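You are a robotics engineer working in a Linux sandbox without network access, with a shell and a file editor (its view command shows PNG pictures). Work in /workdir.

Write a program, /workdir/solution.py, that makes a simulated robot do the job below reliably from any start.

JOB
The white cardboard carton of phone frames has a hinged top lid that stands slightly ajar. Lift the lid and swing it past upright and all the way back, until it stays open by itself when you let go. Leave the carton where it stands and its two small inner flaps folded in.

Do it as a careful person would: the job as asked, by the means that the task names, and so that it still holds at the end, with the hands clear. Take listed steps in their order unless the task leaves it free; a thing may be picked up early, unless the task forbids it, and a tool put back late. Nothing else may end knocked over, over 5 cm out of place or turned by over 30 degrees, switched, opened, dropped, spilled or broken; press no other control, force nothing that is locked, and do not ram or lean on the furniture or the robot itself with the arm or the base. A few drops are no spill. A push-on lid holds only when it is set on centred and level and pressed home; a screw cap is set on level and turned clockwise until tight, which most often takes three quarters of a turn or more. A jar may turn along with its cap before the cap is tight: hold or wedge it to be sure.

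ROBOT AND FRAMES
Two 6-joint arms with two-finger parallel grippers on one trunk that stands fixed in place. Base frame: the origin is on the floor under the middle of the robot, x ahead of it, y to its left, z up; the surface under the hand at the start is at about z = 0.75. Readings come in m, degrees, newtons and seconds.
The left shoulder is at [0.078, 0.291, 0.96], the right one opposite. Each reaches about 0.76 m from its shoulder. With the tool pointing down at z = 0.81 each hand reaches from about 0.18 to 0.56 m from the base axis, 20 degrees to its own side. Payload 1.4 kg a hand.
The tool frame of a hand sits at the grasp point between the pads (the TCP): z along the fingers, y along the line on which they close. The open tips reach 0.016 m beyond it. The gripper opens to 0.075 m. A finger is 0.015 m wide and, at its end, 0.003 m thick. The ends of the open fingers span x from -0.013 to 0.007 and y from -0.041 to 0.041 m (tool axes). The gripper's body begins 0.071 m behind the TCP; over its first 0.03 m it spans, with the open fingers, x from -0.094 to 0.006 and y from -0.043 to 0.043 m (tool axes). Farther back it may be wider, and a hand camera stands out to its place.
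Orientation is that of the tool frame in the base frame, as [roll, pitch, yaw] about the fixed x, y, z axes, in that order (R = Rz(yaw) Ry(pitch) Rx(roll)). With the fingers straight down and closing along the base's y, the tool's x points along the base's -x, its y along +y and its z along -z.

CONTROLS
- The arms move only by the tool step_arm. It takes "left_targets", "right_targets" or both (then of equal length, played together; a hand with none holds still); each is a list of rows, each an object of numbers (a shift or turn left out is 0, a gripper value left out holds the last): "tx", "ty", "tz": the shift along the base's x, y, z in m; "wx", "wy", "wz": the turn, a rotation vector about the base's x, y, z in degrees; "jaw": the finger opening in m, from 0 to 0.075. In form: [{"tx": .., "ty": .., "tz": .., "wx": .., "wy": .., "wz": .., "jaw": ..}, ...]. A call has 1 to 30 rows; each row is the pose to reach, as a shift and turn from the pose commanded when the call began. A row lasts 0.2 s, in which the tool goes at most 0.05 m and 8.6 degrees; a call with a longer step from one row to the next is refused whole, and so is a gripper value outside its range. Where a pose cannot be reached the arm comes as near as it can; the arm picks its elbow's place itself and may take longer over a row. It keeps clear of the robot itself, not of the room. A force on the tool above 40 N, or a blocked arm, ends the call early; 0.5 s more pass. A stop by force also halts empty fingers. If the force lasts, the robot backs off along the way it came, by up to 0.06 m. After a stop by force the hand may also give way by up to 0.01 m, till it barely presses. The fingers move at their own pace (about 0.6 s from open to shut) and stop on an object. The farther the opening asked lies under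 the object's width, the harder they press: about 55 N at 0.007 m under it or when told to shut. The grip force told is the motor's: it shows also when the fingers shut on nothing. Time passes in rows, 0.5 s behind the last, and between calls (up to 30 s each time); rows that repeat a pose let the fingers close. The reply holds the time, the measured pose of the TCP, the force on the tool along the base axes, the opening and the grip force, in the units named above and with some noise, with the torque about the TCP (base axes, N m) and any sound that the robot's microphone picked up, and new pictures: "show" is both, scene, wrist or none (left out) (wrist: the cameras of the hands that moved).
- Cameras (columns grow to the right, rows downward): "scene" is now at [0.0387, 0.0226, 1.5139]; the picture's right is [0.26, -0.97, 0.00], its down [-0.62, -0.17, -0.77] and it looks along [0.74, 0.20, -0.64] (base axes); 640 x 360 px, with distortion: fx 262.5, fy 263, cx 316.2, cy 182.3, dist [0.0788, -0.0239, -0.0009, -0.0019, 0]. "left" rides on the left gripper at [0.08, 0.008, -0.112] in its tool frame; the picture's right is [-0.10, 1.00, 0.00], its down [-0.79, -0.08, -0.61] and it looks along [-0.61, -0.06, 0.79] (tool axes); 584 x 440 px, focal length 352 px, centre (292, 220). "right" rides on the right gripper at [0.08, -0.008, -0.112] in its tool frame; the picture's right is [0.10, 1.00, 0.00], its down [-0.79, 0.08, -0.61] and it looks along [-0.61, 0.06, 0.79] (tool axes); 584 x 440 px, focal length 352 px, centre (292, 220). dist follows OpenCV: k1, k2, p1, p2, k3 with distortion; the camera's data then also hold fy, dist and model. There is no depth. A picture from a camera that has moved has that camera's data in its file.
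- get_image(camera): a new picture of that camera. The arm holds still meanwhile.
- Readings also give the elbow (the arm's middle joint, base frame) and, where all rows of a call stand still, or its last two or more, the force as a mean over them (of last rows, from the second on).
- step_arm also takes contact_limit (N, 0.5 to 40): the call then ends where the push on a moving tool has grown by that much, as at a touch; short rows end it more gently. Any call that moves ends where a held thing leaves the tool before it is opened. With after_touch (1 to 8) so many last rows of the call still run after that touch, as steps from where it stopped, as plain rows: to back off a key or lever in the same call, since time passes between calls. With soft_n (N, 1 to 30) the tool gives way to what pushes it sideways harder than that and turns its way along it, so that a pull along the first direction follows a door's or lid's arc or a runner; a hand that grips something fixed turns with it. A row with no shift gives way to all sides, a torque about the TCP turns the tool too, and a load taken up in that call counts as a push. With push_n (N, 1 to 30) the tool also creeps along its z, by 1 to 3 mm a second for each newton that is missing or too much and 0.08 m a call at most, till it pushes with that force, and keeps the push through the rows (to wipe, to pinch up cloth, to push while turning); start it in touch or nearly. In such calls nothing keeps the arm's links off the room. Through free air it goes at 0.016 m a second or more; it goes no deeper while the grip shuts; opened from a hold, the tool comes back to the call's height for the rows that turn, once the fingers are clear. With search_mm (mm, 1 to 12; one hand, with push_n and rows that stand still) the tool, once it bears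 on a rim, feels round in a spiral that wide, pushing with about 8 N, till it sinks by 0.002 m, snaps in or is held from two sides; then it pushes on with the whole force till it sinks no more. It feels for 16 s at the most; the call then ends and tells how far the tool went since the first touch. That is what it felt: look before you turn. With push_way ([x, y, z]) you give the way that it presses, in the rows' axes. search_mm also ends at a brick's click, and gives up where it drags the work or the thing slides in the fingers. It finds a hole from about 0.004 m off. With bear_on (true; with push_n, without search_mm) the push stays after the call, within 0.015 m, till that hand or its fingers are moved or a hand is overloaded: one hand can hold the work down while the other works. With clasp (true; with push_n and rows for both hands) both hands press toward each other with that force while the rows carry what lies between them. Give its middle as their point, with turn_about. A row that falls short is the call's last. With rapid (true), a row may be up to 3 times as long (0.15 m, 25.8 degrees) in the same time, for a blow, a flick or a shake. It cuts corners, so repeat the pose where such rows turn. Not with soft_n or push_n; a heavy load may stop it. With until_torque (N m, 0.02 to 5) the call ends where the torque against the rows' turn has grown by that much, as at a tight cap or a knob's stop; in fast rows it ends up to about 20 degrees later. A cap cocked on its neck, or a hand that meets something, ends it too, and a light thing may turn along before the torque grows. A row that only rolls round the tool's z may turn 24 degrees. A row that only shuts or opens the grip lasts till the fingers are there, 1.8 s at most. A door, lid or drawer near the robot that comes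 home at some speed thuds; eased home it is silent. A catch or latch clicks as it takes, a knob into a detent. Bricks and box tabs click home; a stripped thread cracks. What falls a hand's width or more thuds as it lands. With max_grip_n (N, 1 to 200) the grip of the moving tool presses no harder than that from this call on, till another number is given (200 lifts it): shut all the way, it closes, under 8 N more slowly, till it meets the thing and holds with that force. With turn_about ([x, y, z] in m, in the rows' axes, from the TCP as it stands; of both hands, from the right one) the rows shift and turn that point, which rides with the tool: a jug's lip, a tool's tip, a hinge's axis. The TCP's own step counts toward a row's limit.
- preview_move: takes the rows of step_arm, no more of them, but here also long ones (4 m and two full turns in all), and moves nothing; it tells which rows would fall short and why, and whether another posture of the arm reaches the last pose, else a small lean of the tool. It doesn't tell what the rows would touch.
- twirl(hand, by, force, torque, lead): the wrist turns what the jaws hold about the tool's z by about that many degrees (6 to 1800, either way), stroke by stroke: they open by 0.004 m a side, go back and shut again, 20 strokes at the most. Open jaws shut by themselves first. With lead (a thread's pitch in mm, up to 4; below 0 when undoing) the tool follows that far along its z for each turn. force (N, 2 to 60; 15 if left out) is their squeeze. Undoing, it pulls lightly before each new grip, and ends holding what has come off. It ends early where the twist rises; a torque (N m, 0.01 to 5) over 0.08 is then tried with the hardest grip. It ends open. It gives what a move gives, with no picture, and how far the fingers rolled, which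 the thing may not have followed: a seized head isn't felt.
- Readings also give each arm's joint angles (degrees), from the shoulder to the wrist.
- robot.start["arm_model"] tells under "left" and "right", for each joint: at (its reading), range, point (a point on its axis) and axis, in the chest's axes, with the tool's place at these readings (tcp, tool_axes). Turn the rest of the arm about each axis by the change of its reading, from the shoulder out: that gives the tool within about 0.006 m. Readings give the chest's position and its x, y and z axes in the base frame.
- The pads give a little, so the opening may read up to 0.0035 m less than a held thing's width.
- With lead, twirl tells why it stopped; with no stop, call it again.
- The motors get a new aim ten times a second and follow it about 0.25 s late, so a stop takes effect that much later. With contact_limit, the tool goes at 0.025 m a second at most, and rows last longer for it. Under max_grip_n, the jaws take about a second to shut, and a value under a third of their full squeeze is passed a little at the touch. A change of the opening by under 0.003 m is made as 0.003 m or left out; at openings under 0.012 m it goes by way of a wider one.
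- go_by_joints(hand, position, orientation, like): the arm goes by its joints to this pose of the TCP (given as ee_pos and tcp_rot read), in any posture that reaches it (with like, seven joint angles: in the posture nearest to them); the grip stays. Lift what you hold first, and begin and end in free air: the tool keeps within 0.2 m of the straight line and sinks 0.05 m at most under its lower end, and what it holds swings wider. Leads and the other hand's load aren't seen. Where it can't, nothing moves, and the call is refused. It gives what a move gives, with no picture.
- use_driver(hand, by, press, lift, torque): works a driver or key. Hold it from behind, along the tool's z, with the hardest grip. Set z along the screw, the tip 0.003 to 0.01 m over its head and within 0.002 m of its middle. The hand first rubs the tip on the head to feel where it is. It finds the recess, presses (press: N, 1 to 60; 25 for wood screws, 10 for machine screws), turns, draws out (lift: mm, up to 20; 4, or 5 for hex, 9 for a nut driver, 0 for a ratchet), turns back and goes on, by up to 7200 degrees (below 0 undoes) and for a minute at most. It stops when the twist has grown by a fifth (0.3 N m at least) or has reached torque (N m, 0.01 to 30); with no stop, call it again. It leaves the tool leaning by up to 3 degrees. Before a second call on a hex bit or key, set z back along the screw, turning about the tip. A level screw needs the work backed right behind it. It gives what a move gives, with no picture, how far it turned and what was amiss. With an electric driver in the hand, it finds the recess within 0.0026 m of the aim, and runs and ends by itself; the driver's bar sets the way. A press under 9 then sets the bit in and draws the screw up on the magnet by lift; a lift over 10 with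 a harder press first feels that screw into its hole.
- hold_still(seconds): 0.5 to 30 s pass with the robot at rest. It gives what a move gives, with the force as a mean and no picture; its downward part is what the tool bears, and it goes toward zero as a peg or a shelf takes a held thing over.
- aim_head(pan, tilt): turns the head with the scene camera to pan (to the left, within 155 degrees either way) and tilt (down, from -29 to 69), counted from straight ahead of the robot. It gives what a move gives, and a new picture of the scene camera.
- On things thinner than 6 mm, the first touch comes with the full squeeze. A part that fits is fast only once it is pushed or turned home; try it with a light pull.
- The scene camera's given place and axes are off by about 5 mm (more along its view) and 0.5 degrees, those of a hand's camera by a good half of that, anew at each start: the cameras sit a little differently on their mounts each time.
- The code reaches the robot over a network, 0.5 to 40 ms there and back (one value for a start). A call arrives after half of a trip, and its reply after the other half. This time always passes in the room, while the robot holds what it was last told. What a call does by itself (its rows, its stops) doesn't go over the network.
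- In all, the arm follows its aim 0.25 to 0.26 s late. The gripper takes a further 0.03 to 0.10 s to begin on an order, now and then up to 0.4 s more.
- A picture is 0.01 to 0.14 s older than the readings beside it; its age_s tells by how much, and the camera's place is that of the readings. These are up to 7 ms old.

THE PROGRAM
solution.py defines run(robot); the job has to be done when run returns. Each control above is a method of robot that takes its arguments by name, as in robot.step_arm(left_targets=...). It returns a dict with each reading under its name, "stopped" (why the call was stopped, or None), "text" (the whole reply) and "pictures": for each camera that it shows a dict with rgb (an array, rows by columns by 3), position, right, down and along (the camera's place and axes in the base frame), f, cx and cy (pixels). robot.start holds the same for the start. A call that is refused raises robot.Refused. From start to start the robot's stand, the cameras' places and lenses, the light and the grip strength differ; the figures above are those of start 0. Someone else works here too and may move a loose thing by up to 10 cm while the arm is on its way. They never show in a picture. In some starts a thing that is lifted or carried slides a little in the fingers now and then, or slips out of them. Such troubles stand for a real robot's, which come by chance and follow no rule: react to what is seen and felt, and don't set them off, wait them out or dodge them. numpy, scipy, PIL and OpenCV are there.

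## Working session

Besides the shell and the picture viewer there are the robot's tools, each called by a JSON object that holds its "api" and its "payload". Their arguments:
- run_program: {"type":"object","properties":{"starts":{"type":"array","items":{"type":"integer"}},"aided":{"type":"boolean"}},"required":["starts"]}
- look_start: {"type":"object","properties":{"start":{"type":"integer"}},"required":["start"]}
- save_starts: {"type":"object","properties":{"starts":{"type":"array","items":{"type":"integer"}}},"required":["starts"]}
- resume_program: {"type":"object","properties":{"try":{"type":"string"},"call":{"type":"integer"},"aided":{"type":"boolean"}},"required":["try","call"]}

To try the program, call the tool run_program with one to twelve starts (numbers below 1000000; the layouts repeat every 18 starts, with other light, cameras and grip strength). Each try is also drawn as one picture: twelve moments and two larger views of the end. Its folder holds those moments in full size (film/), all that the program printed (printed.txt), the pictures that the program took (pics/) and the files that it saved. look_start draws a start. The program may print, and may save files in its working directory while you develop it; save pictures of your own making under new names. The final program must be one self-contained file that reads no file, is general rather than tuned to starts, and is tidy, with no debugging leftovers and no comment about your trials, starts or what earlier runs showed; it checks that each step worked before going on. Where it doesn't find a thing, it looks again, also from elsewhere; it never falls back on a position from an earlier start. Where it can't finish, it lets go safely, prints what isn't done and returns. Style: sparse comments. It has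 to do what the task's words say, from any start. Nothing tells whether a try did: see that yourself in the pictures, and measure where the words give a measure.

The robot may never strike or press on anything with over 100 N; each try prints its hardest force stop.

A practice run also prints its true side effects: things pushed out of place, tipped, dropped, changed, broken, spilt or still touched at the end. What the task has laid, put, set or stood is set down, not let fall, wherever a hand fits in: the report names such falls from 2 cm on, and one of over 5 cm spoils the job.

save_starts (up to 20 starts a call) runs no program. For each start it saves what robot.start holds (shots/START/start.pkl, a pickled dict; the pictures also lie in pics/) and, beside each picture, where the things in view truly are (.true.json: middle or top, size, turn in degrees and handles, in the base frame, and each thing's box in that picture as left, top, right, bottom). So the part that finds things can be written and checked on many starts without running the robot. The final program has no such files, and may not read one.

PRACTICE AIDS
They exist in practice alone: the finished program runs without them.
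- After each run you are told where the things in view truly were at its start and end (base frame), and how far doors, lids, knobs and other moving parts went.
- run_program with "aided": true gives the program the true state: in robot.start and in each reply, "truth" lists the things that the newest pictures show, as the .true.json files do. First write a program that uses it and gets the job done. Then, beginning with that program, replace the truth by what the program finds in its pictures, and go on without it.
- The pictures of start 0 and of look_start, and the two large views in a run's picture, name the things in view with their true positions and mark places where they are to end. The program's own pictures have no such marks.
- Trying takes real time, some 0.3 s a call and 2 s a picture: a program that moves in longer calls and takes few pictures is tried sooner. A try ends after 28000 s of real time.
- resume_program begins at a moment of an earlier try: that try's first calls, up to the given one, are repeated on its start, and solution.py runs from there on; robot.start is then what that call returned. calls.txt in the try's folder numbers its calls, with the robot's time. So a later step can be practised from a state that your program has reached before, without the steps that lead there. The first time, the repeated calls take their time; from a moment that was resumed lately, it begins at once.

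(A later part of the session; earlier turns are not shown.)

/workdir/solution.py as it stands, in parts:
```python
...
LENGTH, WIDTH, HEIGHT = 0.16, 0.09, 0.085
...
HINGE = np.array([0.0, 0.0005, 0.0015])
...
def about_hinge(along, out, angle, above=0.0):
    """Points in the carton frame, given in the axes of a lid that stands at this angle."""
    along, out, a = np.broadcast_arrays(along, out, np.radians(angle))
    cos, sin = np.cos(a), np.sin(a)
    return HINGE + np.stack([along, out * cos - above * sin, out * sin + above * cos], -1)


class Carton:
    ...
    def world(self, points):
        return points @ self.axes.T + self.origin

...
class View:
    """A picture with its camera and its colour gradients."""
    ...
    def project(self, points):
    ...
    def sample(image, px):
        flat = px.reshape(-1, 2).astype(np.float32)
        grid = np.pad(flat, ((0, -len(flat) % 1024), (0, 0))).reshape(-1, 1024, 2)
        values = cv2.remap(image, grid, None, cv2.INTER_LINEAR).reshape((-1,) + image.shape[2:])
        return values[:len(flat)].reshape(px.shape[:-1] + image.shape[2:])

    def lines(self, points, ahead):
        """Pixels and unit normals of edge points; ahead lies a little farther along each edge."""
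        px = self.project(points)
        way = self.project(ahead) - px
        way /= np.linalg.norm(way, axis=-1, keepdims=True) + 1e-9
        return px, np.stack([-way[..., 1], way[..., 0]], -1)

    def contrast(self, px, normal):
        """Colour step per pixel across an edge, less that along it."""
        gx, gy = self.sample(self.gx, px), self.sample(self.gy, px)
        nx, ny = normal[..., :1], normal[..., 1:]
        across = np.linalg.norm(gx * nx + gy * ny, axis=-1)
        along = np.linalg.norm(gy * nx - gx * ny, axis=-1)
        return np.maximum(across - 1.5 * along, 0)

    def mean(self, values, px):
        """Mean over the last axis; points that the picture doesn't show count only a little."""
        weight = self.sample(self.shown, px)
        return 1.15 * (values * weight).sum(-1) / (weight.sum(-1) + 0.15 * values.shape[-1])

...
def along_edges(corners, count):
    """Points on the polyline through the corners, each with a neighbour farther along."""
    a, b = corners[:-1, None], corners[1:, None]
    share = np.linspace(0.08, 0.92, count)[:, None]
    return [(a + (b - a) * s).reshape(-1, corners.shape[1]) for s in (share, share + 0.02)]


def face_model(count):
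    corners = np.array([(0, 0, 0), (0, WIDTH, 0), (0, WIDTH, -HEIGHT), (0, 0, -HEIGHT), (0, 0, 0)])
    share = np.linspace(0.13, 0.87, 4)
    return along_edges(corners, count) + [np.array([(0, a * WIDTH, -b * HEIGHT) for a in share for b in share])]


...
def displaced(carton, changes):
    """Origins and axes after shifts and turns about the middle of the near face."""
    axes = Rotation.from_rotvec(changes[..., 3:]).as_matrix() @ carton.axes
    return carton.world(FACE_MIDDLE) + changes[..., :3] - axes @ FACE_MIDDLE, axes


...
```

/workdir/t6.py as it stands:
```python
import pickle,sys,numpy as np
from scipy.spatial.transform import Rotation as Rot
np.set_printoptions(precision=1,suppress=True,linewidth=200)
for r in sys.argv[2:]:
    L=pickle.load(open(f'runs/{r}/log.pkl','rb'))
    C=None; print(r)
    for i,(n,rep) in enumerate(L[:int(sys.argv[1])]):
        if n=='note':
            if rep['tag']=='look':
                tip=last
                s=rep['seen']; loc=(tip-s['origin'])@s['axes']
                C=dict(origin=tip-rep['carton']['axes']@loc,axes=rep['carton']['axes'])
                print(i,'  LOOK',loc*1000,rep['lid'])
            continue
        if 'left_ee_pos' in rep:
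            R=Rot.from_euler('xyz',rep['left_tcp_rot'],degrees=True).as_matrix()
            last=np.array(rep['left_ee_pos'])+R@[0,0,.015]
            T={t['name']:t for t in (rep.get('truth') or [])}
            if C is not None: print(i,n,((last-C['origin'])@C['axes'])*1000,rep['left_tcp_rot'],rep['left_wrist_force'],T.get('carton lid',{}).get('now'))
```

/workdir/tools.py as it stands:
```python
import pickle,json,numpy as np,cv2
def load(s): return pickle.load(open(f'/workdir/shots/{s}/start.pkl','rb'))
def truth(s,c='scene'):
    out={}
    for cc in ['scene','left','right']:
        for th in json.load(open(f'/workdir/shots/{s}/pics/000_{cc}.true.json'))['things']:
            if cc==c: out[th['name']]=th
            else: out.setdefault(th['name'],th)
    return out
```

{"api": "run_program", "payload": {"starts": [3,16,4,5], "aided": true}}

```text
start 3: the program ran to its end; ended at 55 s after 36 calls; force stops 0; side effects: none; picture: runs/009_start3/film.png
truly, at the start (base frame, m): carton lid middle [0.621, 0.095, 0.852], turned to 18.0 degrees (shut 0.0, open 200.0); front carton flap middle [0.565, 0.093, 0.836], turned to -0.0 degrees (shut 0.0, open 190.0); SIM tray middle [0.543, -0.086, 0.751], turned -30.0 degrees; SIM tray middle [0.555, -0.117, 0.755], turned -20.0 degrees; charging board middle [0.555, -0.129, 0.754], turned -70.0 degrees; shield can middle [0.558, -0.146, 0.757], turned -140.0 degrees; charging board middle [0.564, -0.164, 0.753], turned -57.0 degrees; sleeved phone frame middle [0.621, 0.131, 0.792], turned -91.0 degrees; charging board middle [0.569, -0.143, 0.753], turned -91.0 degrees; charging board middle [0.562, -0.195, 0.751], turned 110.0 degrees; clear bracket dish middle [0.61, 0.192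, 0.763], turned -90.0 degrees; charging board middle [0.564, -0.216, 0.755], turned -90.0 degrees; charging board middle [0.575, -0.18, 0.757], turned 137.0 degrees; SIM tray middle [0.585, -0.118, 0.755], turned 10.0 degrees; white carton middle [0.621, 0.093, 0.792], turned -91.0 degrees; SIM tray middle [0.587, -0.157, 0.756], turned -95.0 degrees
truly, at the end (base frame, m): carton lid middle [0.623, -0.001, 0.825], turned to 193.9 degrees (shut 0.0, open 200.0); front carton flap middle [0.567, 0.091, 0.836], turned to -0.0 degrees (shut 0.0, open 190.0); clear bracket dish middle [0.61, 0.192, 0.763], turned -90.0 degrees; sleeved phone frame middle [0.623, 0.13, 0.792], turned -90.0 degrees; sleeved phone frame middle [0.623, 0.124, 0.792], turned -90.0 degrees; sleeved phone frame middle [0.624, 0.117, 0.792], turned -90.0 degrees; sleeved phone frame middle [0.624, 0.111, 0.792], turned -90.0 degrees; tweezer leg middle [0.669, 0.269, 0.817], turned to -0.0 degrees (shut 0.0, open 3.0); tweezers middle [0.669, 0.268, 0.81], turned -159.0 degrees; sleeved phone frame middle [0.624, 0.105, 0.794], turned -90.0 degrees; sleeved phone frame middle [0.622, 0.099, 0.791], turned -90.0 degrees; sleeved phone frame middle [0.623, 0.092, 0.794], turned -90.0 degrees; sleeved phone frame middle [0.623, 0.086, 0.791], turned -90.0 degrees; sleeved phone frame middle [0.622, 0.08, 0.794], turned -90.0 degrees; white carton middle [0.624, 0.092, 0.792], turned -90.0 degrees; sleeved phone frame middle [0.623, 0.073, 0.791], turned -90.0 degrees
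truly, parts that move: carton lid turns from 0 (shut) to 200 (open) degrees: 18 at the start, 18 to 193.9 on the way, 193.9 at the end; front carton flap turns from 0 (shut) to 190 (open) degrees: -0 at the start, -0 to -0 on the way, -0 at the end; tweezer leg turns from 0 (shut) to 3 (open) degrees: -0 at the start, -0 to -0 on the way, -0 at the end; pliers handle turns from 0 (shut) to 25 (open) degrees: 0 at the start, 0 to 0 on the way, 0 at the end; turning tool caddy turns from 0 (shut) to 360 (open) degrees: 0 at the start, 0 to 0 on the way, 0 at the end; back carton flap turns from 0 (shut) to 190 (open) degrees: -0 at the start, -0 to -0 on the way, -0 at the end
The lid stays open at 194 degrees.

start 16: the program ran to its end; ended at 57 s after 37 calls; force stops 0; side effects: none; picture: runs/009_start16/film.png
truly, at the start (base frame, m): carton lid middle [0.671, 0.045, 0.852], turned to 18.0 degrees (shut 0.0, open 200.0); front carton flap middle [0.615, 0.043, 0.836], turned to -0.0 degrees (shut 0.0, open 190.0); SIM tray middle [0.593, -0.136, 0.751], turned -30.0 degrees; SIM tray middle [0.605, -0.167, 0.755], turned -20.0 degrees
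truly, at the end (base frame, m): carton lid middle [0.67, -0.048, 0.82], turned to 200.0 degrees (shut 0.0, open 200.0); front carton flap middle [0.615, 0.043, 0.836], turned to -0.0 degrees (shut 0.0, open 190.0); clear bracket dish middle [0.66, 0.142, 0.763], turned -90.0 degrees; tweezers middle [0.719, 0.218, 0.81], turned -159.0 degrees; tweezer leg middle [0.719, 0.218, 0.817], turned to -0.0 degrees (shut 0.0, open 3.0); sleeved phone frame middle [0.671, 0.081, 0.792], turned -91.0 degrees; sleeved phone frame middle [0.671, 0.075, 0.792], turned -91.0 degrees; sleeved phone frame middle [0.672, 0.068, 0.792], turned -91.0 degrees; cracked phone middle [0.65, 0.372, 0.757], turned -98.0 degrees; sleeved phone frame middle [0.672, 0.062, 0.792], turned -91.0 degrees; sleeved phone frame middle [0.672, 0.056, 0.794], turned -91.0 degrees; sleeved phone frame middle [0.67, 0.05, 0.791], turned -91.0 degrees; sleeved phone frame middle [0.67, 0.043, 0.794], turned -91.0 degrees; sleeved phone frame middle [0.67, 0.037, 0.791], turned -91.0 degrees; sleeved phone frame middle [0.669, 0.031, 0.794], turned -91.0 degrees; white carton middle [0.671, 0.043, 0.792], turned -91.0 degrees
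truly, parts that move: carton lid turns from 0 (shut) to 200 (open) degrees: 18 at the start, 18 to 200 on the way, 200 at the end; front carton flap turns from 0 (shut) to 190 (open) degrees: -0 at the start, -0 to -0 on the way, -0 at the end; tweezer leg turns from 0 (shut) to 3 (open) degrees: -0 at the start, -0 to -0 on the way, -0 at the end; back carton flap turns from 0 (shut) to 190 (open) degrees: -0 at the start, -0 to -0 on the way, -0 at the end; tweezer leg turns from 0 (shut) to 3 (open) degrees: -0 at the start, -0 to -0 on the way, -0 at the end; tweezer leg turns from 0 (shut) to 3 (open) degrees: -0 at the start, -0 to -0 on the way, -0 at the end
The lid stays open at 200 degrees.

start 4: the program ran to its end; ended at 56 s after 37 calls; force stops 0; side effects: none; picture: runs/009_start4/film.png
truly, at the start (base frame, m): carton lid middle [0.671, 0.095, 0.852], turned to 18.0 degrees (shut 0.0, open 200.0); front carton flap middle [0.615, 0.093, 0.836], turned to -0.0 degrees (shut 0.0, open 190.0); SIM tray middle [0.593, -0.086, 0.751], turned -30.0 degrees; SIM tray middle [0.605, -0.117, 0.755], turned -20.0 degrees; charging board middle [0.605, -0.129, 0.754], turned -70.0 degrees; shield can middle [0.608, -0.146, 0.757], turned -140.0 degrees; sleeved phone frame middle [0.671, 0.131, 0.792], turned -91.0 degrees
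truly, at the end (base frame, m): carton lid middle [0.674, 0.001, 0.821], turned to 198.0 degrees (shut 0.0, open 200.0); front carton flap middle [0.618, 0.091, 0.836], turned to -0.0 degrees (shut 0.0, open 190.0); clear bracket dish middle [0.66, 0.192, 0.763], turned -90.0 degrees; sleeved phone frame middle [0.674, 0.13, 0.792], turned -90.0 degrees; sleeved phone frame middle [0.674, 0.124, 0.792], turned -91.0 degrees; sleeved phone frame middle [0.674, 0.118, 0.792], turned -91.0 degrees; sleeved phone frame middle [0.675, 0.111, 0.792], turned -91.0 degrees; sleeved phone frame middle [0.675, 0.105, 0.794], turned -90.0 degrees; sleeved phone frame middle [0.673, 0.099, 0.791], turned -91.0 degrees; sleeved phone frame middle [0.673, 0.093, 0.794], turned -90.0 degrees; tweezer leg middle [0.719, 0.268, 0.817], turned to -0.0 degrees (shut 0.0, open 3.0); tweezers middle [0.719, 0.268, 0.81], turned -159.0 degrees; sleeved phone frame middle [0.674, 0.086, 0.791], turned -90.0 degrees; sleeved phone frame middle [0.673, 0.08, 0.794], turned -90.0 degrees; white carton middle [0.674, 0.093, 0.792], turned -90.0 degrees; sleeved phone frame middle [0.673, 0.074, 0.791], turned -90.0 degrees
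truly, parts that move: carton lid turns from 0 (shut) to 200 (open) degrees: 18 at the start, 18 to 198 on the way, 198 at the end; front carton flap turns from 0 (shut) to 190 (open) degrees: -0 at the start, -0 to -0 on the way, -0 at the end; tweezer leg turns from 0 (shut) to 3 (open) degrees: -0 at the start, -0 to -0 on the way, -0 at the end; pliers handle turns from 0 (shut) to 25 (open) degrees: 0 at the start, 0 to 0 on the way, 0 at the end; tweezer leg turns from 0 (shut) to 3 (open) degrees: -0 at the start, -0 to -0 on the way, -0 at the end; turning tool caddy turns from 0 (shut) to 360 (open) degrees: 0 at the start, 0 to 0 on the way, 0 at the end; tweezer leg turns from 0 (shut) to 3 (open) degrees: -0 at the start, -0 to -0 on the way, -0 at the end; back carton flap turns from 0 (shut) to 190 (open) degrees: -0 at the start, -0 to -0 on the way, -0 at the end
The lid stays open at 198 degrees.

start 5: the program ran to its end; ended at 78 s after 46 calls; force stops 0; side effects: none; picture: runs/009_start5/film.png
truly, at the start (base frame, m): carton lid middle [0.671, 0.045, 0.852], turned to 18.0 degrees (shut 0.0, open 200.0); front carton flap middle [0.615, 0.043, 0.836], turned to -0.0 degrees (shut 0.0, open 190.0); SIM tray middle [0.593, -0.136, 0.751], turned -30.0 degrees
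truly, at the end (base frame, m): carton lid middle [0.669, -0.048, 0.82], turned to 200.0 degrees (shut 0.0, open 200.0); front carton flap middle [0.615, 0.043, 0.836], turned to -0.0 degrees (shut 0.0, open 190.0); clear bracket dish middle [0.66, 0.142, 0.763], turned -90.0 degrees; tweezer leg middle [0.719, 0.219, 0.817], turned to -0.0 degrees (shut 0.0, open 3.0); tweezers middle [0.719, 0.218, 0.81], turned -159.0 degrees; sleeved phone frame middle [0.671, 0.081, 0.792], turned -91.0 degrees; sleeved phone frame middle [0.671, 0.075, 0.792], turned -91.0 degrees; sleeved phone frame middle [0.672, 0.069, 0.792], turned -91.0 degrees; cracked phone middle [0.65, 0.372, 0.757], turned -98.0 degrees; sleeved phone frame middle [0.672, 0.062, 0.792], turned -91.0 degrees; sleeved phone frame middle [0.672, 0.056, 0.794], turned -91.0 degrees; sleeved phone frame middle [0.67, 0.05, 0.791], turned -91.0 degrees; sleeved phone frame middle [0.67, 0.043, 0.794], turned -91.0 degrees; sleeved phone frame middle [0.67, 0.037, 0.791], turned -91.0 degrees; sleeved phone frame middle [0.669, 0.031, 0.794], turned -91.0 degrees; white carton middle [0.671, 0.043, 0.792], turned -91.0 degrees
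truly, parts that move: carton lid turns from 0 (shut) to 200 (open) degrees: 18 at the start, 18 to 200 on the way, 200 at the end; front carton flap turns from 0 (shut) to 190 (open) degrees: -0 at the start, -0 to -0 on the way, -0 at the end; tweezer leg turns from 0 (shut) to 3 (open) degrees: -0 at the start, -0 to -0 on the way, -0 at the end; back carton flap turns from 0 (shut) to 190 (open) degrees: -0 at the start, -0 to -0 on the way, -0 at the end; tweezer leg turns from 0 (shut) to 3 (open) degrees: -0 at the start, -0 to -0 on the way, -0 at the end; tweezer leg turns from 0 (shut) to 3 (open) degrees: -0 at the start, -0 to -0 on the way, -0 at the end
Backing off: the lid is not to be made out.
The lid stays open at 200 degrees.
```

```bash
cd /workdir && for s in 3 16 4 5; do echo == $s; cat runs/009_start$s/notes.txt; done; python3 t6.py 28 009_start3 009_start4 | cut -c1-100; cat mont.py
```

```text
== 3
survey 18.0 0.62 [0.5537 0.0502 0.835 ] -1.22 | true 18.0 [0.621, 0.093, 0.792]
look 0.69 [-92.4  47.6  94.5] [-8.2 -7.1 13.3] 1.04 18.0 0.89 | true 18.0 [0.621, 0.093, 0.792]
look 0.58 [-52.2  58.1  27.6] [-5.   6.1  1.2] 0.21 19.0 0.84 | true 18.0 [0.621, 0.093, 0.792]
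look 0.52 [-16.6  62.8  13.7] [-0.7  0.4 -0.2] 0.15 19.5 0.77 | true 18.0 [0.621, 0.093, 0.792]
look 0.56 [ 9.7 61.7  9.8] [-1.   1.1 -0.2] 0.09 20.0 0.67 | true 18.0 [0.621, 0.093, 0.792]
look 0.54 [18.2 46.1 20. ] [-0.6 -2.7  2.4] -0.53 37.5 0.46 | true 37.1 [0.621, 0.093, 0.792]
look 0.68 [-55.8 -36.9  23.7] [ 4.7 -7.8  1.4] 0.04 166.5 0.72 | true 164.9 [0.624, 0.092, 0.792]
pressed 195.0 [ 1.2 -1.   1.2] | true 191.5 [0.624, 0.092, 0.792]
look 0.66 [-51.2 -39.9  24.6] [ 0.4  0.1 -0.6] 0.22 195.0 0.89 | true 193.9 [0.624, 0.092, 0.792]
look 0.65 [-102.   -24.9  119.5] [5.5 0.1 0.6] 0.84 194.5 0.82 | true 193.9 [0.624, 0.092, 0.792]
== 16
survey 18.0 0.64 [ 5.955e-01 -7.000e-04  8.350e-01] -0.11 | true 18.0 [0.671, 0.043, 0.792]
look 0.73 [-94.7  45.   94.6] [-5.8 -6.6 13.5] -2.08 18.0 0.89 | true 18.0 [0.671, 0.043, 0.792]
look 0.6 [-55.1  59.3  32. ] [-1.9  3.8 -1.7] -2.43 19.0 0.88 | true 18.0 [0.671, 0.043, 0.792]
look 0.59 [-15.7  62.1  10.9] [-1.7  0.3  0. ] -3.17 19.0 0.87 | true 18.0 [0.671, 0.043, 0.792]
look 0.61 [11.5 64.4  8.8] [-2.4 -2.   2.4] -3.12 16.5 0.77 | true 18.0 [0.671, 0.043, 0.792]
look 0.62 [16.2 44.2 17.6] [2.1 0.2 0.2] -4.63 35.0 0.46 | true 35.1 [0.671, 0.043, 0.792]
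look 0.72 [-48.3 -44.   20.4] [-4.2 -1.6  2.3] -4.5 175.5 0.84 | true 173.6 [0.671, 0.043, 0.792]
pressed 195.0 [ 1.1  0.6 -0.2] | true 193.9 [0.671, 0.043, 0.792]
look 0.7 [-52.4 -38.6  19.5] [-0.3 -0.1  0.1] -4.65 201.5 0.89 | true 200.0 [0.671, 0.043, 0.792]
look 0.69 [-105.8  -27.7  117.5] [8.2 4.1 0.7] -3.54 200.0 0.7 | true 200.0 [0.671, 0.043, 0.792]
== 4
survey 18.0 0.65 [0.5773 0.0614 0.835 ] -0.47 | true 18.0 [0.671, 0.093, 0.792]
look 0.75 [-119.7   57.9   94.6] [ 19.9 -17.1  15. ] -0.67 17.5 0.9 | true 18.0 [0.671, 0.093, 0.792]
look 0.66 [-51.9  55.9  31.2] [-5.2  6.5 -0.8] -0.74 19.5 0.85 | true 18.0 [0.671, 0.093, 0.792]
look 0.57 [-12.6  66.6   8.7] [-4.7 -3.5  2. ] -0.4 16.5 0.83 | true 18.0 [0.671, 0.093, 0.792]
look 0.65 [ 7.3 59.6 13.2] [ 2.8  2.5 -2.8] -0.85 20.0 0.67 | true 18.0 [0.671, 0.093, 0.792]
look 0.63 [17.6 47.6 16.9] [-0.5 -3.   1.6] -0.89 33.5 0.46 | true 31.4 [0.671, 0.093, 0.792]
look 0.69 [-54.9 -38.4  20.6] [ 3.  -4.8  4.6] -1.67 174.0 0.8 | true 171.6 [0.674, 0.093, 0.792]
pressed 195.0 [ 0.3 -0.3 -0.3] | true 193.0 [0.674, 0.093, 0.792]
look 0.71 [-51.2 -35.9  22.4] [ 1.3 -0.4 -1. ] -1.42 199.0 0.88 | true 198.0 [0.674, 0.093, 0.792]
look 0.71 [-104.1  -28.9  117.1] [6.2 4.3 1.1] -0.96 198.5 0.81 | true 198.0 [0.674, 0.093, 0.792]
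== 5
survey 18.0 0.68 [0.5957 0.0077 0.835 ] -0.66 | true 18.0 [0.671, 0.043, 0.792]
look 0.7 [-107.4   47.9  113.3] [ 7.4 -9.1 -4.3] -0.33 18.5 0.9 | true 18.0 [0.671, 0.043, 0.792]
look 0.63 [-58.1  51.3  30.1] [2.3 9.3 1.2] -2.08 19.5 0.88 | true 18.0 [0.671, 0.043, 0.792]
look 0.53 [-11.1  67.8   8.3] [-6.6 -5.4  2.5] -1.09 15.5 0.77 | true 18.0 [0.671, 0.043, 0.792]
look 0.61 [ 5.6 58.3 12.6] [ 4.2  4.5 -1.2] -3.15 17.5 0.7 | true 18.2 [0.671, 0.043, 0.792]
look 0.59 [19.  45.9 19.5] [ 0.2 -1.9 -1.1] -2.09 38.0 0.45 | true 35.7 [0.671, 0.043, 0.792]
survey 17.5 0.36 [0.6105 0.0104 0.835 ] -6.58 | true 43.8 [0.671, 0.043, 0.792]
survey 18.0 0.36 [0.61   0.0103 0.835 ] -6.64 | true 43.8 [0.671, 0.043, 0.792]
survey 45.0 0.6 [0.5958 0.0089 0.835 ] -0.14 | true 43.8 [0.671, 0.043, 0.792]
look 0.61 [-112.1   44.9  116.4] [ 7.6 -6.8 -2.9] -1.54 44.5 0.84 | true 43.8 [0.671, 0.043, 0.792]
look 0.6 [-61.8  54.3  17. ] [0.7 4.4 0.2] -3.18 45.0 0.77 | true 43.8 [0.671, 0.043, 0.792]
look 0.71 [-46.3 -39.6  16.9] [-6.6 -2.7  3.7] -3.36 179.5 0.88 | true 177.6 [0.671, 0.043, 0.792]
pressed 195.0 [ 0.1 -0.1 -1.7] | true 197.0 [0.671, 0.043, 0.792]
look 0.73 [-51.8 -37.8  19.2] [ 0.3  0.3 -0.2] -3.32 200.5 0.9 | true 200.0 [0.671, 0.043, 0.792]
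look 0.71 [-102.7  -27.5  119.2] [6.9 3.1 0.4] -2.69 199.5 0.75 | true 200.0 [0.671, 0.043, 0.792]
009_start3
6   LOOK [-92.4  47.6  94.5] 18.0
7 step_arm [-57.3  64.1  28.8] [-105.2, 10.3, -94.0] [-2.0, 0.5, 2.4] 18.0
9   LOOK [-52.2  58.1  27.6] 19.0
10 step_arm [-27.1  62.3  17.8] [-104.1, 9.6, -93.6] [-2.0, 0.1, 3.0] 18.0
11 step_arm [-22.3  62.4  10.3] [-104.3, 9.6, -93.6] [-2.5, 0.1, 2.8] 18.0
12 step_arm [-17.4  63.2  13.5] [-103.7, 9.4, -93.5] [-2.6, 0.7, 3.3] 18.0
14   LOOK [-16.6  62.8  13.7] 19.5
15 step_arm [-11.1  62.4  12.1] [-103.7, 9.4, -93.8] [-2.0, -1.6, 3.0] 18.0
16 step_arm [-6.3 62.2  9.1] [-104.5, 10.1, -93.9] [-1.2, -0.1, 0.5] 18.0
17 step_arm [-1.1 63.5 11.3] [-104.1, 9.9, -93.7] [-1.8, 0.9, 1.4] 18.0
18 step_arm [ 3.8 62.1 13.1] [-103.9, 9.6, -93.6] [-3.5, 1.6, 3.0] 18.0
19 step_arm [ 8.6 62.7  9.6] [-104.4, 9.8, -93.7] [-1.8, -0.2, 1.8] 18.0
21   LOOK [ 9.7 61.7  9.8] 20.0
22 step_arm [17.7 43.4 22.4] [-105.8, 10.3, -94.1] [-0.3, 0.5, -3.6] 37.1
24   LOOK [18.2 46.1 20. ] 37.5
25 step_arm [27.5 -7.3 55. ] [-114.6, 17.3, -106.5] [-0.4, 1.1, -2.9] 98.4
26 step_arm [ 26.5 -39.8  54.3] [-120.2, 20.9, -116.3] [-2.8, 2.1, 1.4] 126.3
27 step_arm [ 26.  -57.3  17.6] [-127.8, 23.9, -126.1] [-4.3, 2.9, 0.9] 163.7
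009_start4
6   LOOK [-119.7   57.9   94.6] 17.5
7 step_arm [-57.2  62.4  30.3] [-105.0, 10.5, -93.2] [-3.0, -0.2, 1.8] 18.0
9   LOOK [-51.9  55.9  31.2] 19.5
10 step_arm [-27.8  62.7  15.7] [-104.4, 9.7, -93.0] [-2.5, 0.7, 2.4] 18.0
11 step_arm [-23.   62.9   8.7] [-104.3, 9.5, -93.0] [-3.5, -0.6, 1.9] 18.0
12 step_arm [-15.9  61.9  16.4] [-103.1, 9.3, -92.8] [-2.3, 0.8, 2.3] 18.0
13 step_arm [-17.2  63.1  10.7] [-104.2, 9.8, -93.0] [-0.9, -0.8, 2.0] 18.0
15   LOOK [-12.6  66.6   8.7] 16.5
16 step_arm [-8.4 64.2 10.8] [-104.2, 9.6, -92.8] [-5.1, 1.8, 2.0] 18.0
17 step_arm [-2.6 62.8 10.2] [-104.0, 9.7, -92.7] [-3.7, 1.0, 2.3] 18.0
18 step_arm [ 1.4 61.9  9.8] [-104.3, 9.8, -92.8] [-2.6, 0.8, 2.0] 18.0
19 step_arm [ 6.2 63.3 10.4] [-104.3, 9.7, -92.7] [-3.5, 1.5, 2.4] 18.0
20 step_arm [10.1 62.1 10.3] [-104.2, 9.8, -93.1] [-6.3, 0.5, 3.8] 18.0
22   LOOK [ 7.3 59.6 13.2] 20.0
23 step_arm [17.1 44.6 18.5] [-105.9, 10.6, -93.4] [0.0, 1.1, -2.6] 31.4
25   LOOK [17.6 47.6 16.9] 33.5
26 step_arm [28.1 -6.6 57.5] [-114.3, 16.9, -105.9] [-1.3, 0.8, -1.7] 97.7
27 step_arm [ 25.8 -39.7  55.8] [-120.5, 21.2, -115.7] [-3.5, 3.2, 0.7] 126.8
import cv2,numpy as np,glob,sys
fs=[f for d in sys.argv[1:] for f in sorted(glob.glob(d+'/fit*.jpg'))]
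ims=[cv2.resize(np.ascontiguousarray(np.rot90(cv2.imread(f)[:360],-1)),None,fx=.7,fy=.7,interpolation=cv2.INTER_AREA) for f in fs]
n=6
while len(ims)%n: ims.append(ims[0]*0)
cv2.imwrite('pics/z.png',np.vstack([np.hstack(ims[i:i+n]) for i in range(0,len(ims),n)]))
```

```bash
cd /workdir && python3 - <<'E'
import cv2,numpy as np,glob
rows=[]
for d in ('009_start3','009_start4','009_start5'):
    fs=sorted(glob.glob(f'runs/{d}/fit*.jpg'))[1:5]
    rows.append(np.hstack([cv2.resize(cv2.imread(f)[:380],None,fx=.8,fy=.8,interpolation=cv2.INTER_AREA) for f in fs]))
cv2.imwrite('pics/z.png',np.vstack(rows))
E
```

```text
(no output)
```

View /workdir/pics/z.png

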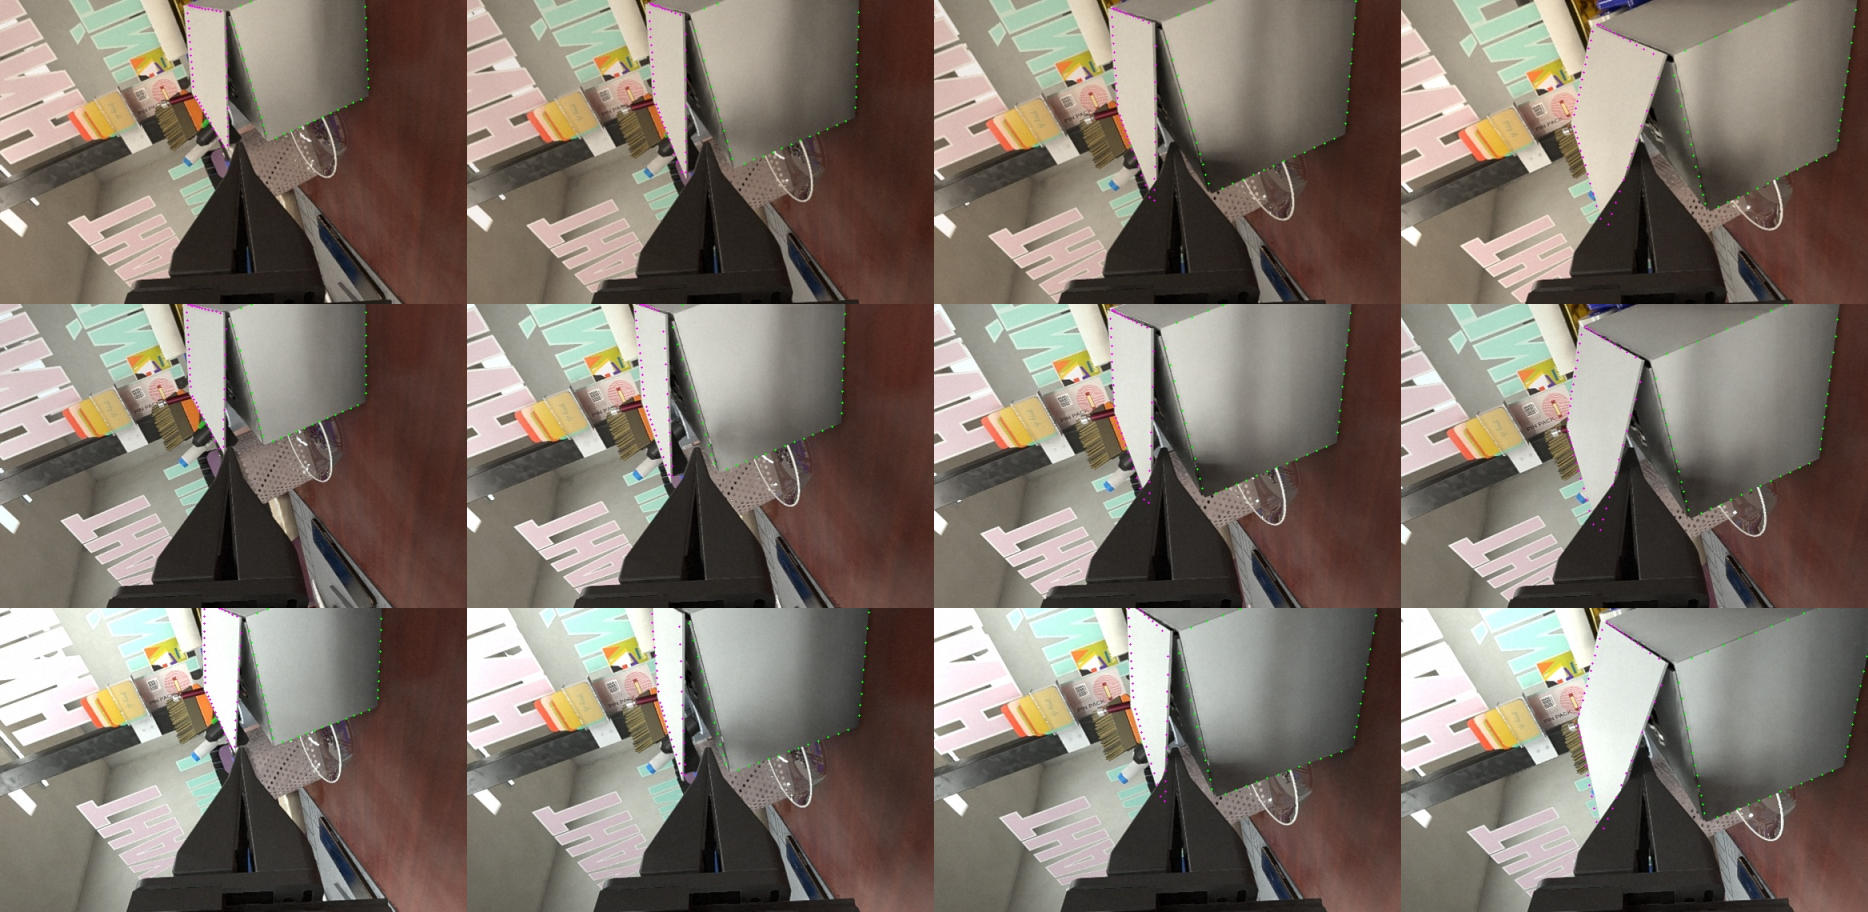

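```bash
cd /workdir && cat > looks.py <<'E'
import pickle,glob,numpy as np,cv2
from scipy.spatial.transform import Rotation as Rot
def looks(pats=('008','009')):
    out=[]
    for d in sorted(sum((glob.glob(f'/workdir/runs/{p}_*') for p in pats),[])):
        L=pickle.load(open(d+'/log.pkl','rb')); true=None; k=0
        for i,(n,rep) in enumerate(L):
            if n=='note':
                if rep['tag']=='look':
                    out.append(dict(run=d.split('/')[-1],i=i,k=k,pic=pic,tip=tip,true=true,**rep)); k+=1
                continue
            for t in rep.get('truth') or []:
                if t['name']=='carton lid': true=t['now']
            if 'left' in (rep.get('pictures') or {}): pic=rep['pictures']['left']
            if 'left_ee_pos' in rep:
                tip=np.array(rep['left_ee_pos'])+Rot.from_euler('xyz',rep['left_tcp_rot'],degrees=True).as_matrix()@[0,0,.015]
    return out
def views(V,l):
    view,soft=V.View(l['pic'],1.0),V.View(l['pic'],2.5,2.0)
    hidden=cv2.fillPoly(np.zeros(view.shown.shape,np.uint8),[V.GRIPPER_OUTLINE],1)
    view.shown=soft.shown=1-cv2.dilate(hidden,np.ones((15,33),np.uint8)).astype(np.float32)
    view.position=soft.position=l['pos']
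    return view,soft
E
python3 - <<'E'
from looks import *
Ls=looks(); print(len(Ls))
sel=[l for l in Ls if l['run']=='009_start4']
ims=[cv2.resize(np.ascontiguousarray(sel[k]['pic']['rgb'][:280,180:480,::-1]),None,fx=3,fy=3,interpolation=cv2.INTER_CUBIC) for k in (2,4)]
cv2.imwrite('pics/z.png',np.hstack(ims))
E
```

```text
72
```

View /workdir/pics/z.png

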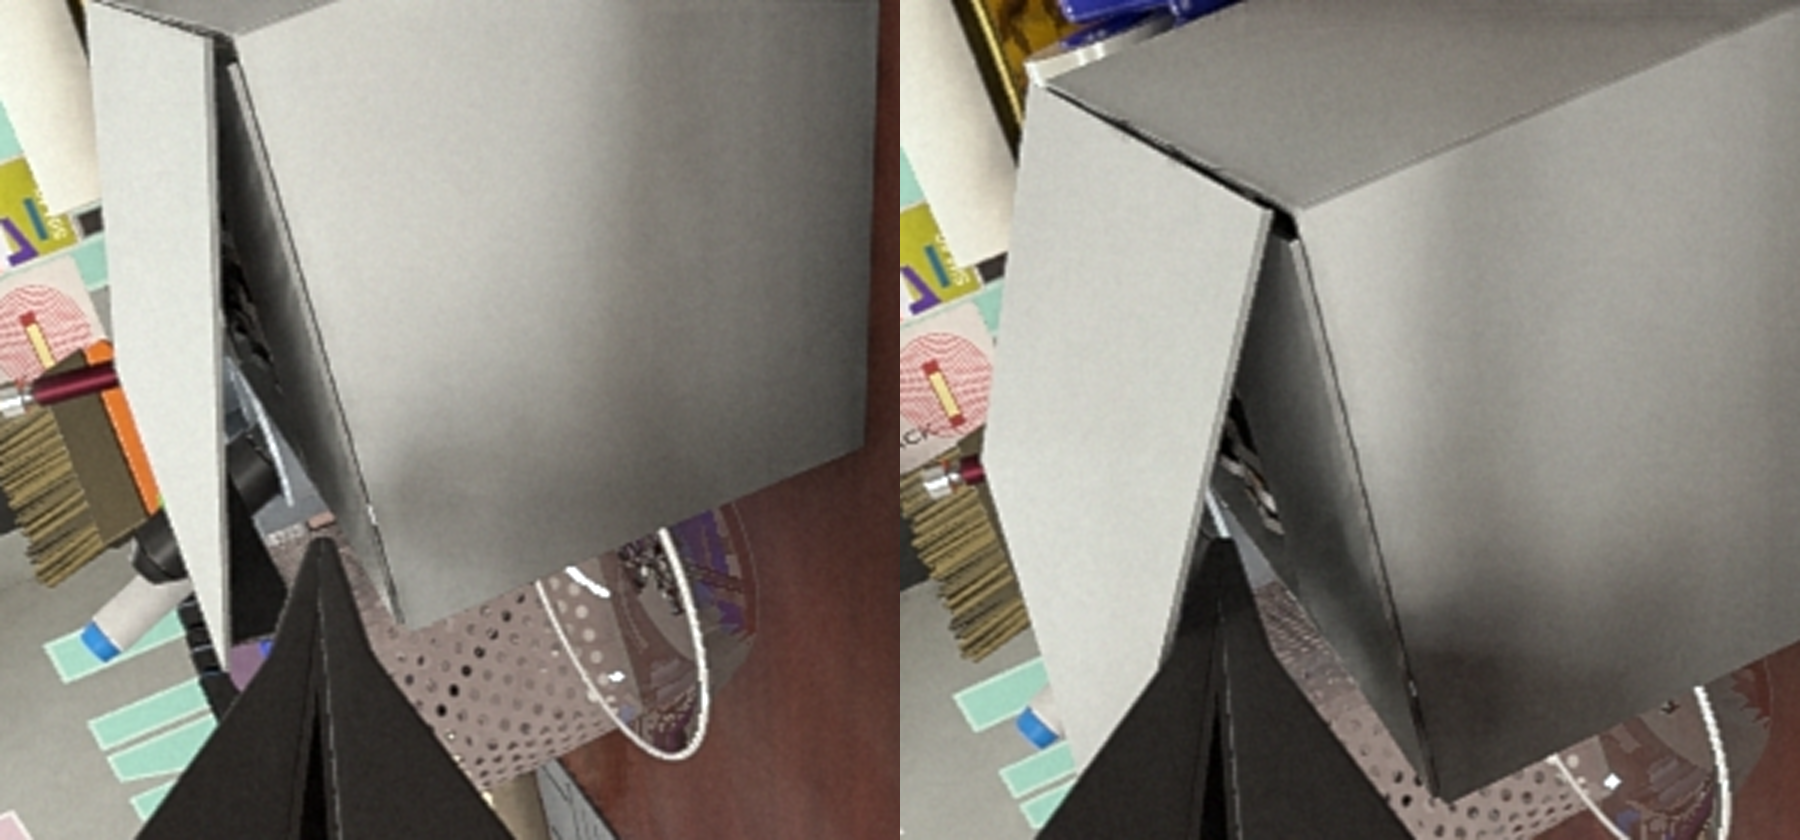

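```bash
cd /workdir && cp vis.txt vis_old.py && cat > t8.py <<'E'
from looks import *
import vis_old as V
from vis_old import *
np.set_printoptions(precision=2,suppress=True,linewidth=200)
Ls=[l for l in looks()]
# globals (mm): u0,u1,r0,r1,hv,hw,above
def model(g,angle):
    u0,u1,r0,r1,hv,hw,ab=g/1000
    c=about_hinge(np.array([u0,u0,u1,u1,u0]),np.array([r0,r1,r1,r0,r0]),angle,ab)-HINGE+[0,hv,hw]
    p,a=along_edges(c,16); fp,fa,_=face_model(20)
    return np.vstack([fp,p]),np.vstack([fa,a])
g=np.array([0,160,0,90,.5,1.5,1.])
vs=[views(V,l)[0] for l in Ls]
cs=[Carton(**l['seen']) for l in Ls]; ch=[np.zeros(6) for l in Ls]
spread=np.array([.01]*3+[.07]*3)
for span in (6,5,4,3,3,2.5,2,2):
    H=np.diag(1/np.array([3,3,3,3,2,2,1.])**2); b=-H@(g-[0,160,0,90,.5,1.5,1.]); stats=[]
    for n,(l,view) in enumerate(zip(Ls,vs)):
        P,A=model(g,l['true']); c=Carton(*displaced(cs[n],ch[n]))
        px,normal=view.lines(c.world(P),c.world(A))
        offsets=np.arange(-span,span+.1,.25); trail=px[:,None]+offsets[:,None]*normal[:,None]
        step=view.contrast(trail,normal[:,None])*view.sample(view.shown,trail)
        pick=np.arange(len(px)),(np.sqrt(step)*np.exp(-.5*(offsets/span)**2)).argmax(1)
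        w=np.sqrt(step[pick]/(step[pick]+1.5))*(view.sample(view.shown,px)>.9)
        def f(d,gg):
            off=((view.project(Carton(*displaced(cs[n],d)).world(model(gg,l['true'])[0]))-trail[pick])*normal).sum(-1)*w
            return np.r_[off/np.sqrt(1+(off/(.35*span))**2),d/spread]
        r=least_squares(f,ch[n],x_scale=spread,args=(g,),max_nfev=10); ch[n]=r.x
        Jg=np.stack([(f(r.x,g+e*.01)-r.fun)/.01 for e in np.eye(7)],1); Jp=r.jac
        Q=Jg-Jp@np.linalg.lstsq(Jp,Jg,rcond=None)[0]
        H+=Q.T@Q; b-=Q.T@r.fun; stats.append(np.sqrt((r.fun[:-6]**2).sum()/(w**2).sum()))
    g=g+np.linalg.solve(H,b); print(span,g,np.mean(stats))
E
python3 t8.py
```

```text
6 [ -1.55 163.44  -0.52  89.67   0.35   1.65   1.33] 0.6608313746142218
5 [ -2.18 163.63  -0.62  89.41   0.32   1.81   1.39] 0.5618903900459793
4 [ -2.57 163.57  -0.65  89.24   0.27   1.97   1.4 ] 0.468912236652073
3 [ -2.8  163.71  -0.68  89.22   0.25   2.09   1.39] 0.37467501061590375
3 [ -2.94 163.82  -0.69  89.2    0.23   2.15   1.39] 0.3685259666431478
2.5 [ -2.99 163.88  -0.71  89.25   0.24   2.18   1.38] 0.3139218843836591
2 [ -3.03 163.96  -0.74  89.34   0.25   2.2    1.36] 0.25765246124328733
2 [ -3.06 164.    -0.75  89.4    0.26   2.21   1.35] 0.2563934174100518
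```

```bash
cd /workdir && python3 - <<'E'
from tools import *
for c in ('scene','left'):
  for k,v in truth(0,c).items():
    if 'carton' in k: print(v)
from looks import *
import pickle
L=pickle.load(open('runs/009_start16/log.pkl','rb'))
for n,rep in L[::-1]:
    if n!='note' and rep.get('truth'):
        for t in rep['truth']:
            if 'carton' in t['name']: print(t)
        break
E
```

```text
{'name': 'carton lid', 'centre': [0.621, 0.095, 0.852], 'handles': [[0.622, 0.128, 0.864]], 'moves': 'turns', 'axis': [1.0, -0.02, 0.0], 'pivot': [0.62, 0.049, 0.837], 'now': 18.0, 'shut_open': [0.0, 200.0], 'box': [325, 201, 359, 247]}
{'name': 'carton lid', 'centre': [0.621, 0.095, 0.852], 'handles': [[0.622, 0.128, 0.864]], 'moves': 'turns', 'axis': [1.0, -0.02, 0.0], 'pivot': [0.62, 0.049, 0.837], 'now': 18.0, 'shut_open': [0.0, 200.0], 'box': [228, 278, 306, 351]}
{'name': 'carton lid', 'centre': [0.67, -0.048, 0.82], 'handles': [[0.669, -0.08, 0.807]], 'moves': 'turns', 'axis': [1.0, -0.02, 0.0], 'pivot': [0.67, -0.002, 0.837], 'now': 200.0, 'shut_open': [0.0, 200.0]}
{'name': 'front carton flap', 'centre': [0.615, 0.043, 0.836], 'moves': 'turns', 'axis': [-0.02, -1.0, 0.0], 'pivot': [0.591, 0.045, 0.836], 'now': -0.0, 'shut_open': [0.0, 190.0]}
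{'name': 'white carton', 'centre': [0.671, 0.043, 0.792], 'size': [0.09, 0.16, 0.085], 'yaw': -91.0, 'tilt': 0, 'foot_top_z': [0.75, 0.835]}
```

```bash
cd /workdir && python3 - <<'E'
s=open('t8.py').read()
s=s.replace("""    u0,u1,r0,r1,hv,hw,ab=g/1000
    c=about_hinge(np.array([u0,u0,u1,u1,u0]),np.array([r0,r1,r1,r0,r0]),angle,ab)-HINGE+[0,hv,hw]
    p,a=along_edges(c,16); fp,fa,_=face_model(20)
""","""    u0,u1,r0,r1,hv,hw,ab,an1,an2,W,top,v0=g/1000
    c=about_hinge(np.array([u0,u0,u1,u1,u0]),np.array([r0,r1,r1,r0,r0]),angle,ab)-HINGE+[0,hv,hw]
    p,a=along_edges(c,16)
    sh=about_hinge(0,0,angle,(an1 if angle<100 else an2)-ab)-HINGE; p[:16]+=sh; a[:16]+=sh
    fp,fa=along_edges(np.array([(0, v0, top), (0, W, top), (0, W, -HEIGHT), (0, v0, -HEIGHT), (0, v0, top)]),20)
""")
s=s.replace("[0,160,0,90,.5,1.5,1.]","[0,160,0,90,.5,1.5,1.,0,1,90,0,0]").replace("[3,3,3,3,2,2,1.]","[3,3,3,3,2,2,1.,1,1,.05,.5,.05]").replace("np.eye(7)","np.eye(12)")
open('t8b.py','w').write(s)
E
python3 t8b.py
```

```text
6 [  0.65 159.53  -0.55  89.43  -0.15   2.76   1.06  -0.13   2.84  90.01   0.81   0.  ] 0.6946271171709588
5 [  1.03 159.3   -0.55  89.46  -0.16   2.87   1.07   0.     2.91  90.01   1.14   0.  ] 0.565312955112025
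4 [  1.11 159.41  -0.55  89.41  -0.15   2.89   1.07   0.07   2.86  90.01   1.24   0.  ] 0.47553565070480036
3 [  1.   159.66  -0.57  89.3   -0.14   2.93   1.07   0.11   2.81  90.01   1.28   0.01] 0.38438644402151706
3 [  0.95 159.8   -0.58  89.19  -0.13   2.95   1.08   0.13   2.83  90.01   1.27   0.01] 0.3787399448655345
2.5 [  0.88 159.76  -0.6   89.12  -0.12   2.98   1.09   0.14   2.84  90.01   1.27   0.01] 0.32619695889871186
2 [  0.86 159.71  -0.61  89.07  -0.12   3.     1.09   0.14   2.86  90.01   1.25   0.01] 0.26583883054665824
2 [  0.83 159.62  -0.62  89.02  -0.11   3.01   1.1    0.15   2.87  90.01   1.24   0.01] 0.2646705578340065
```

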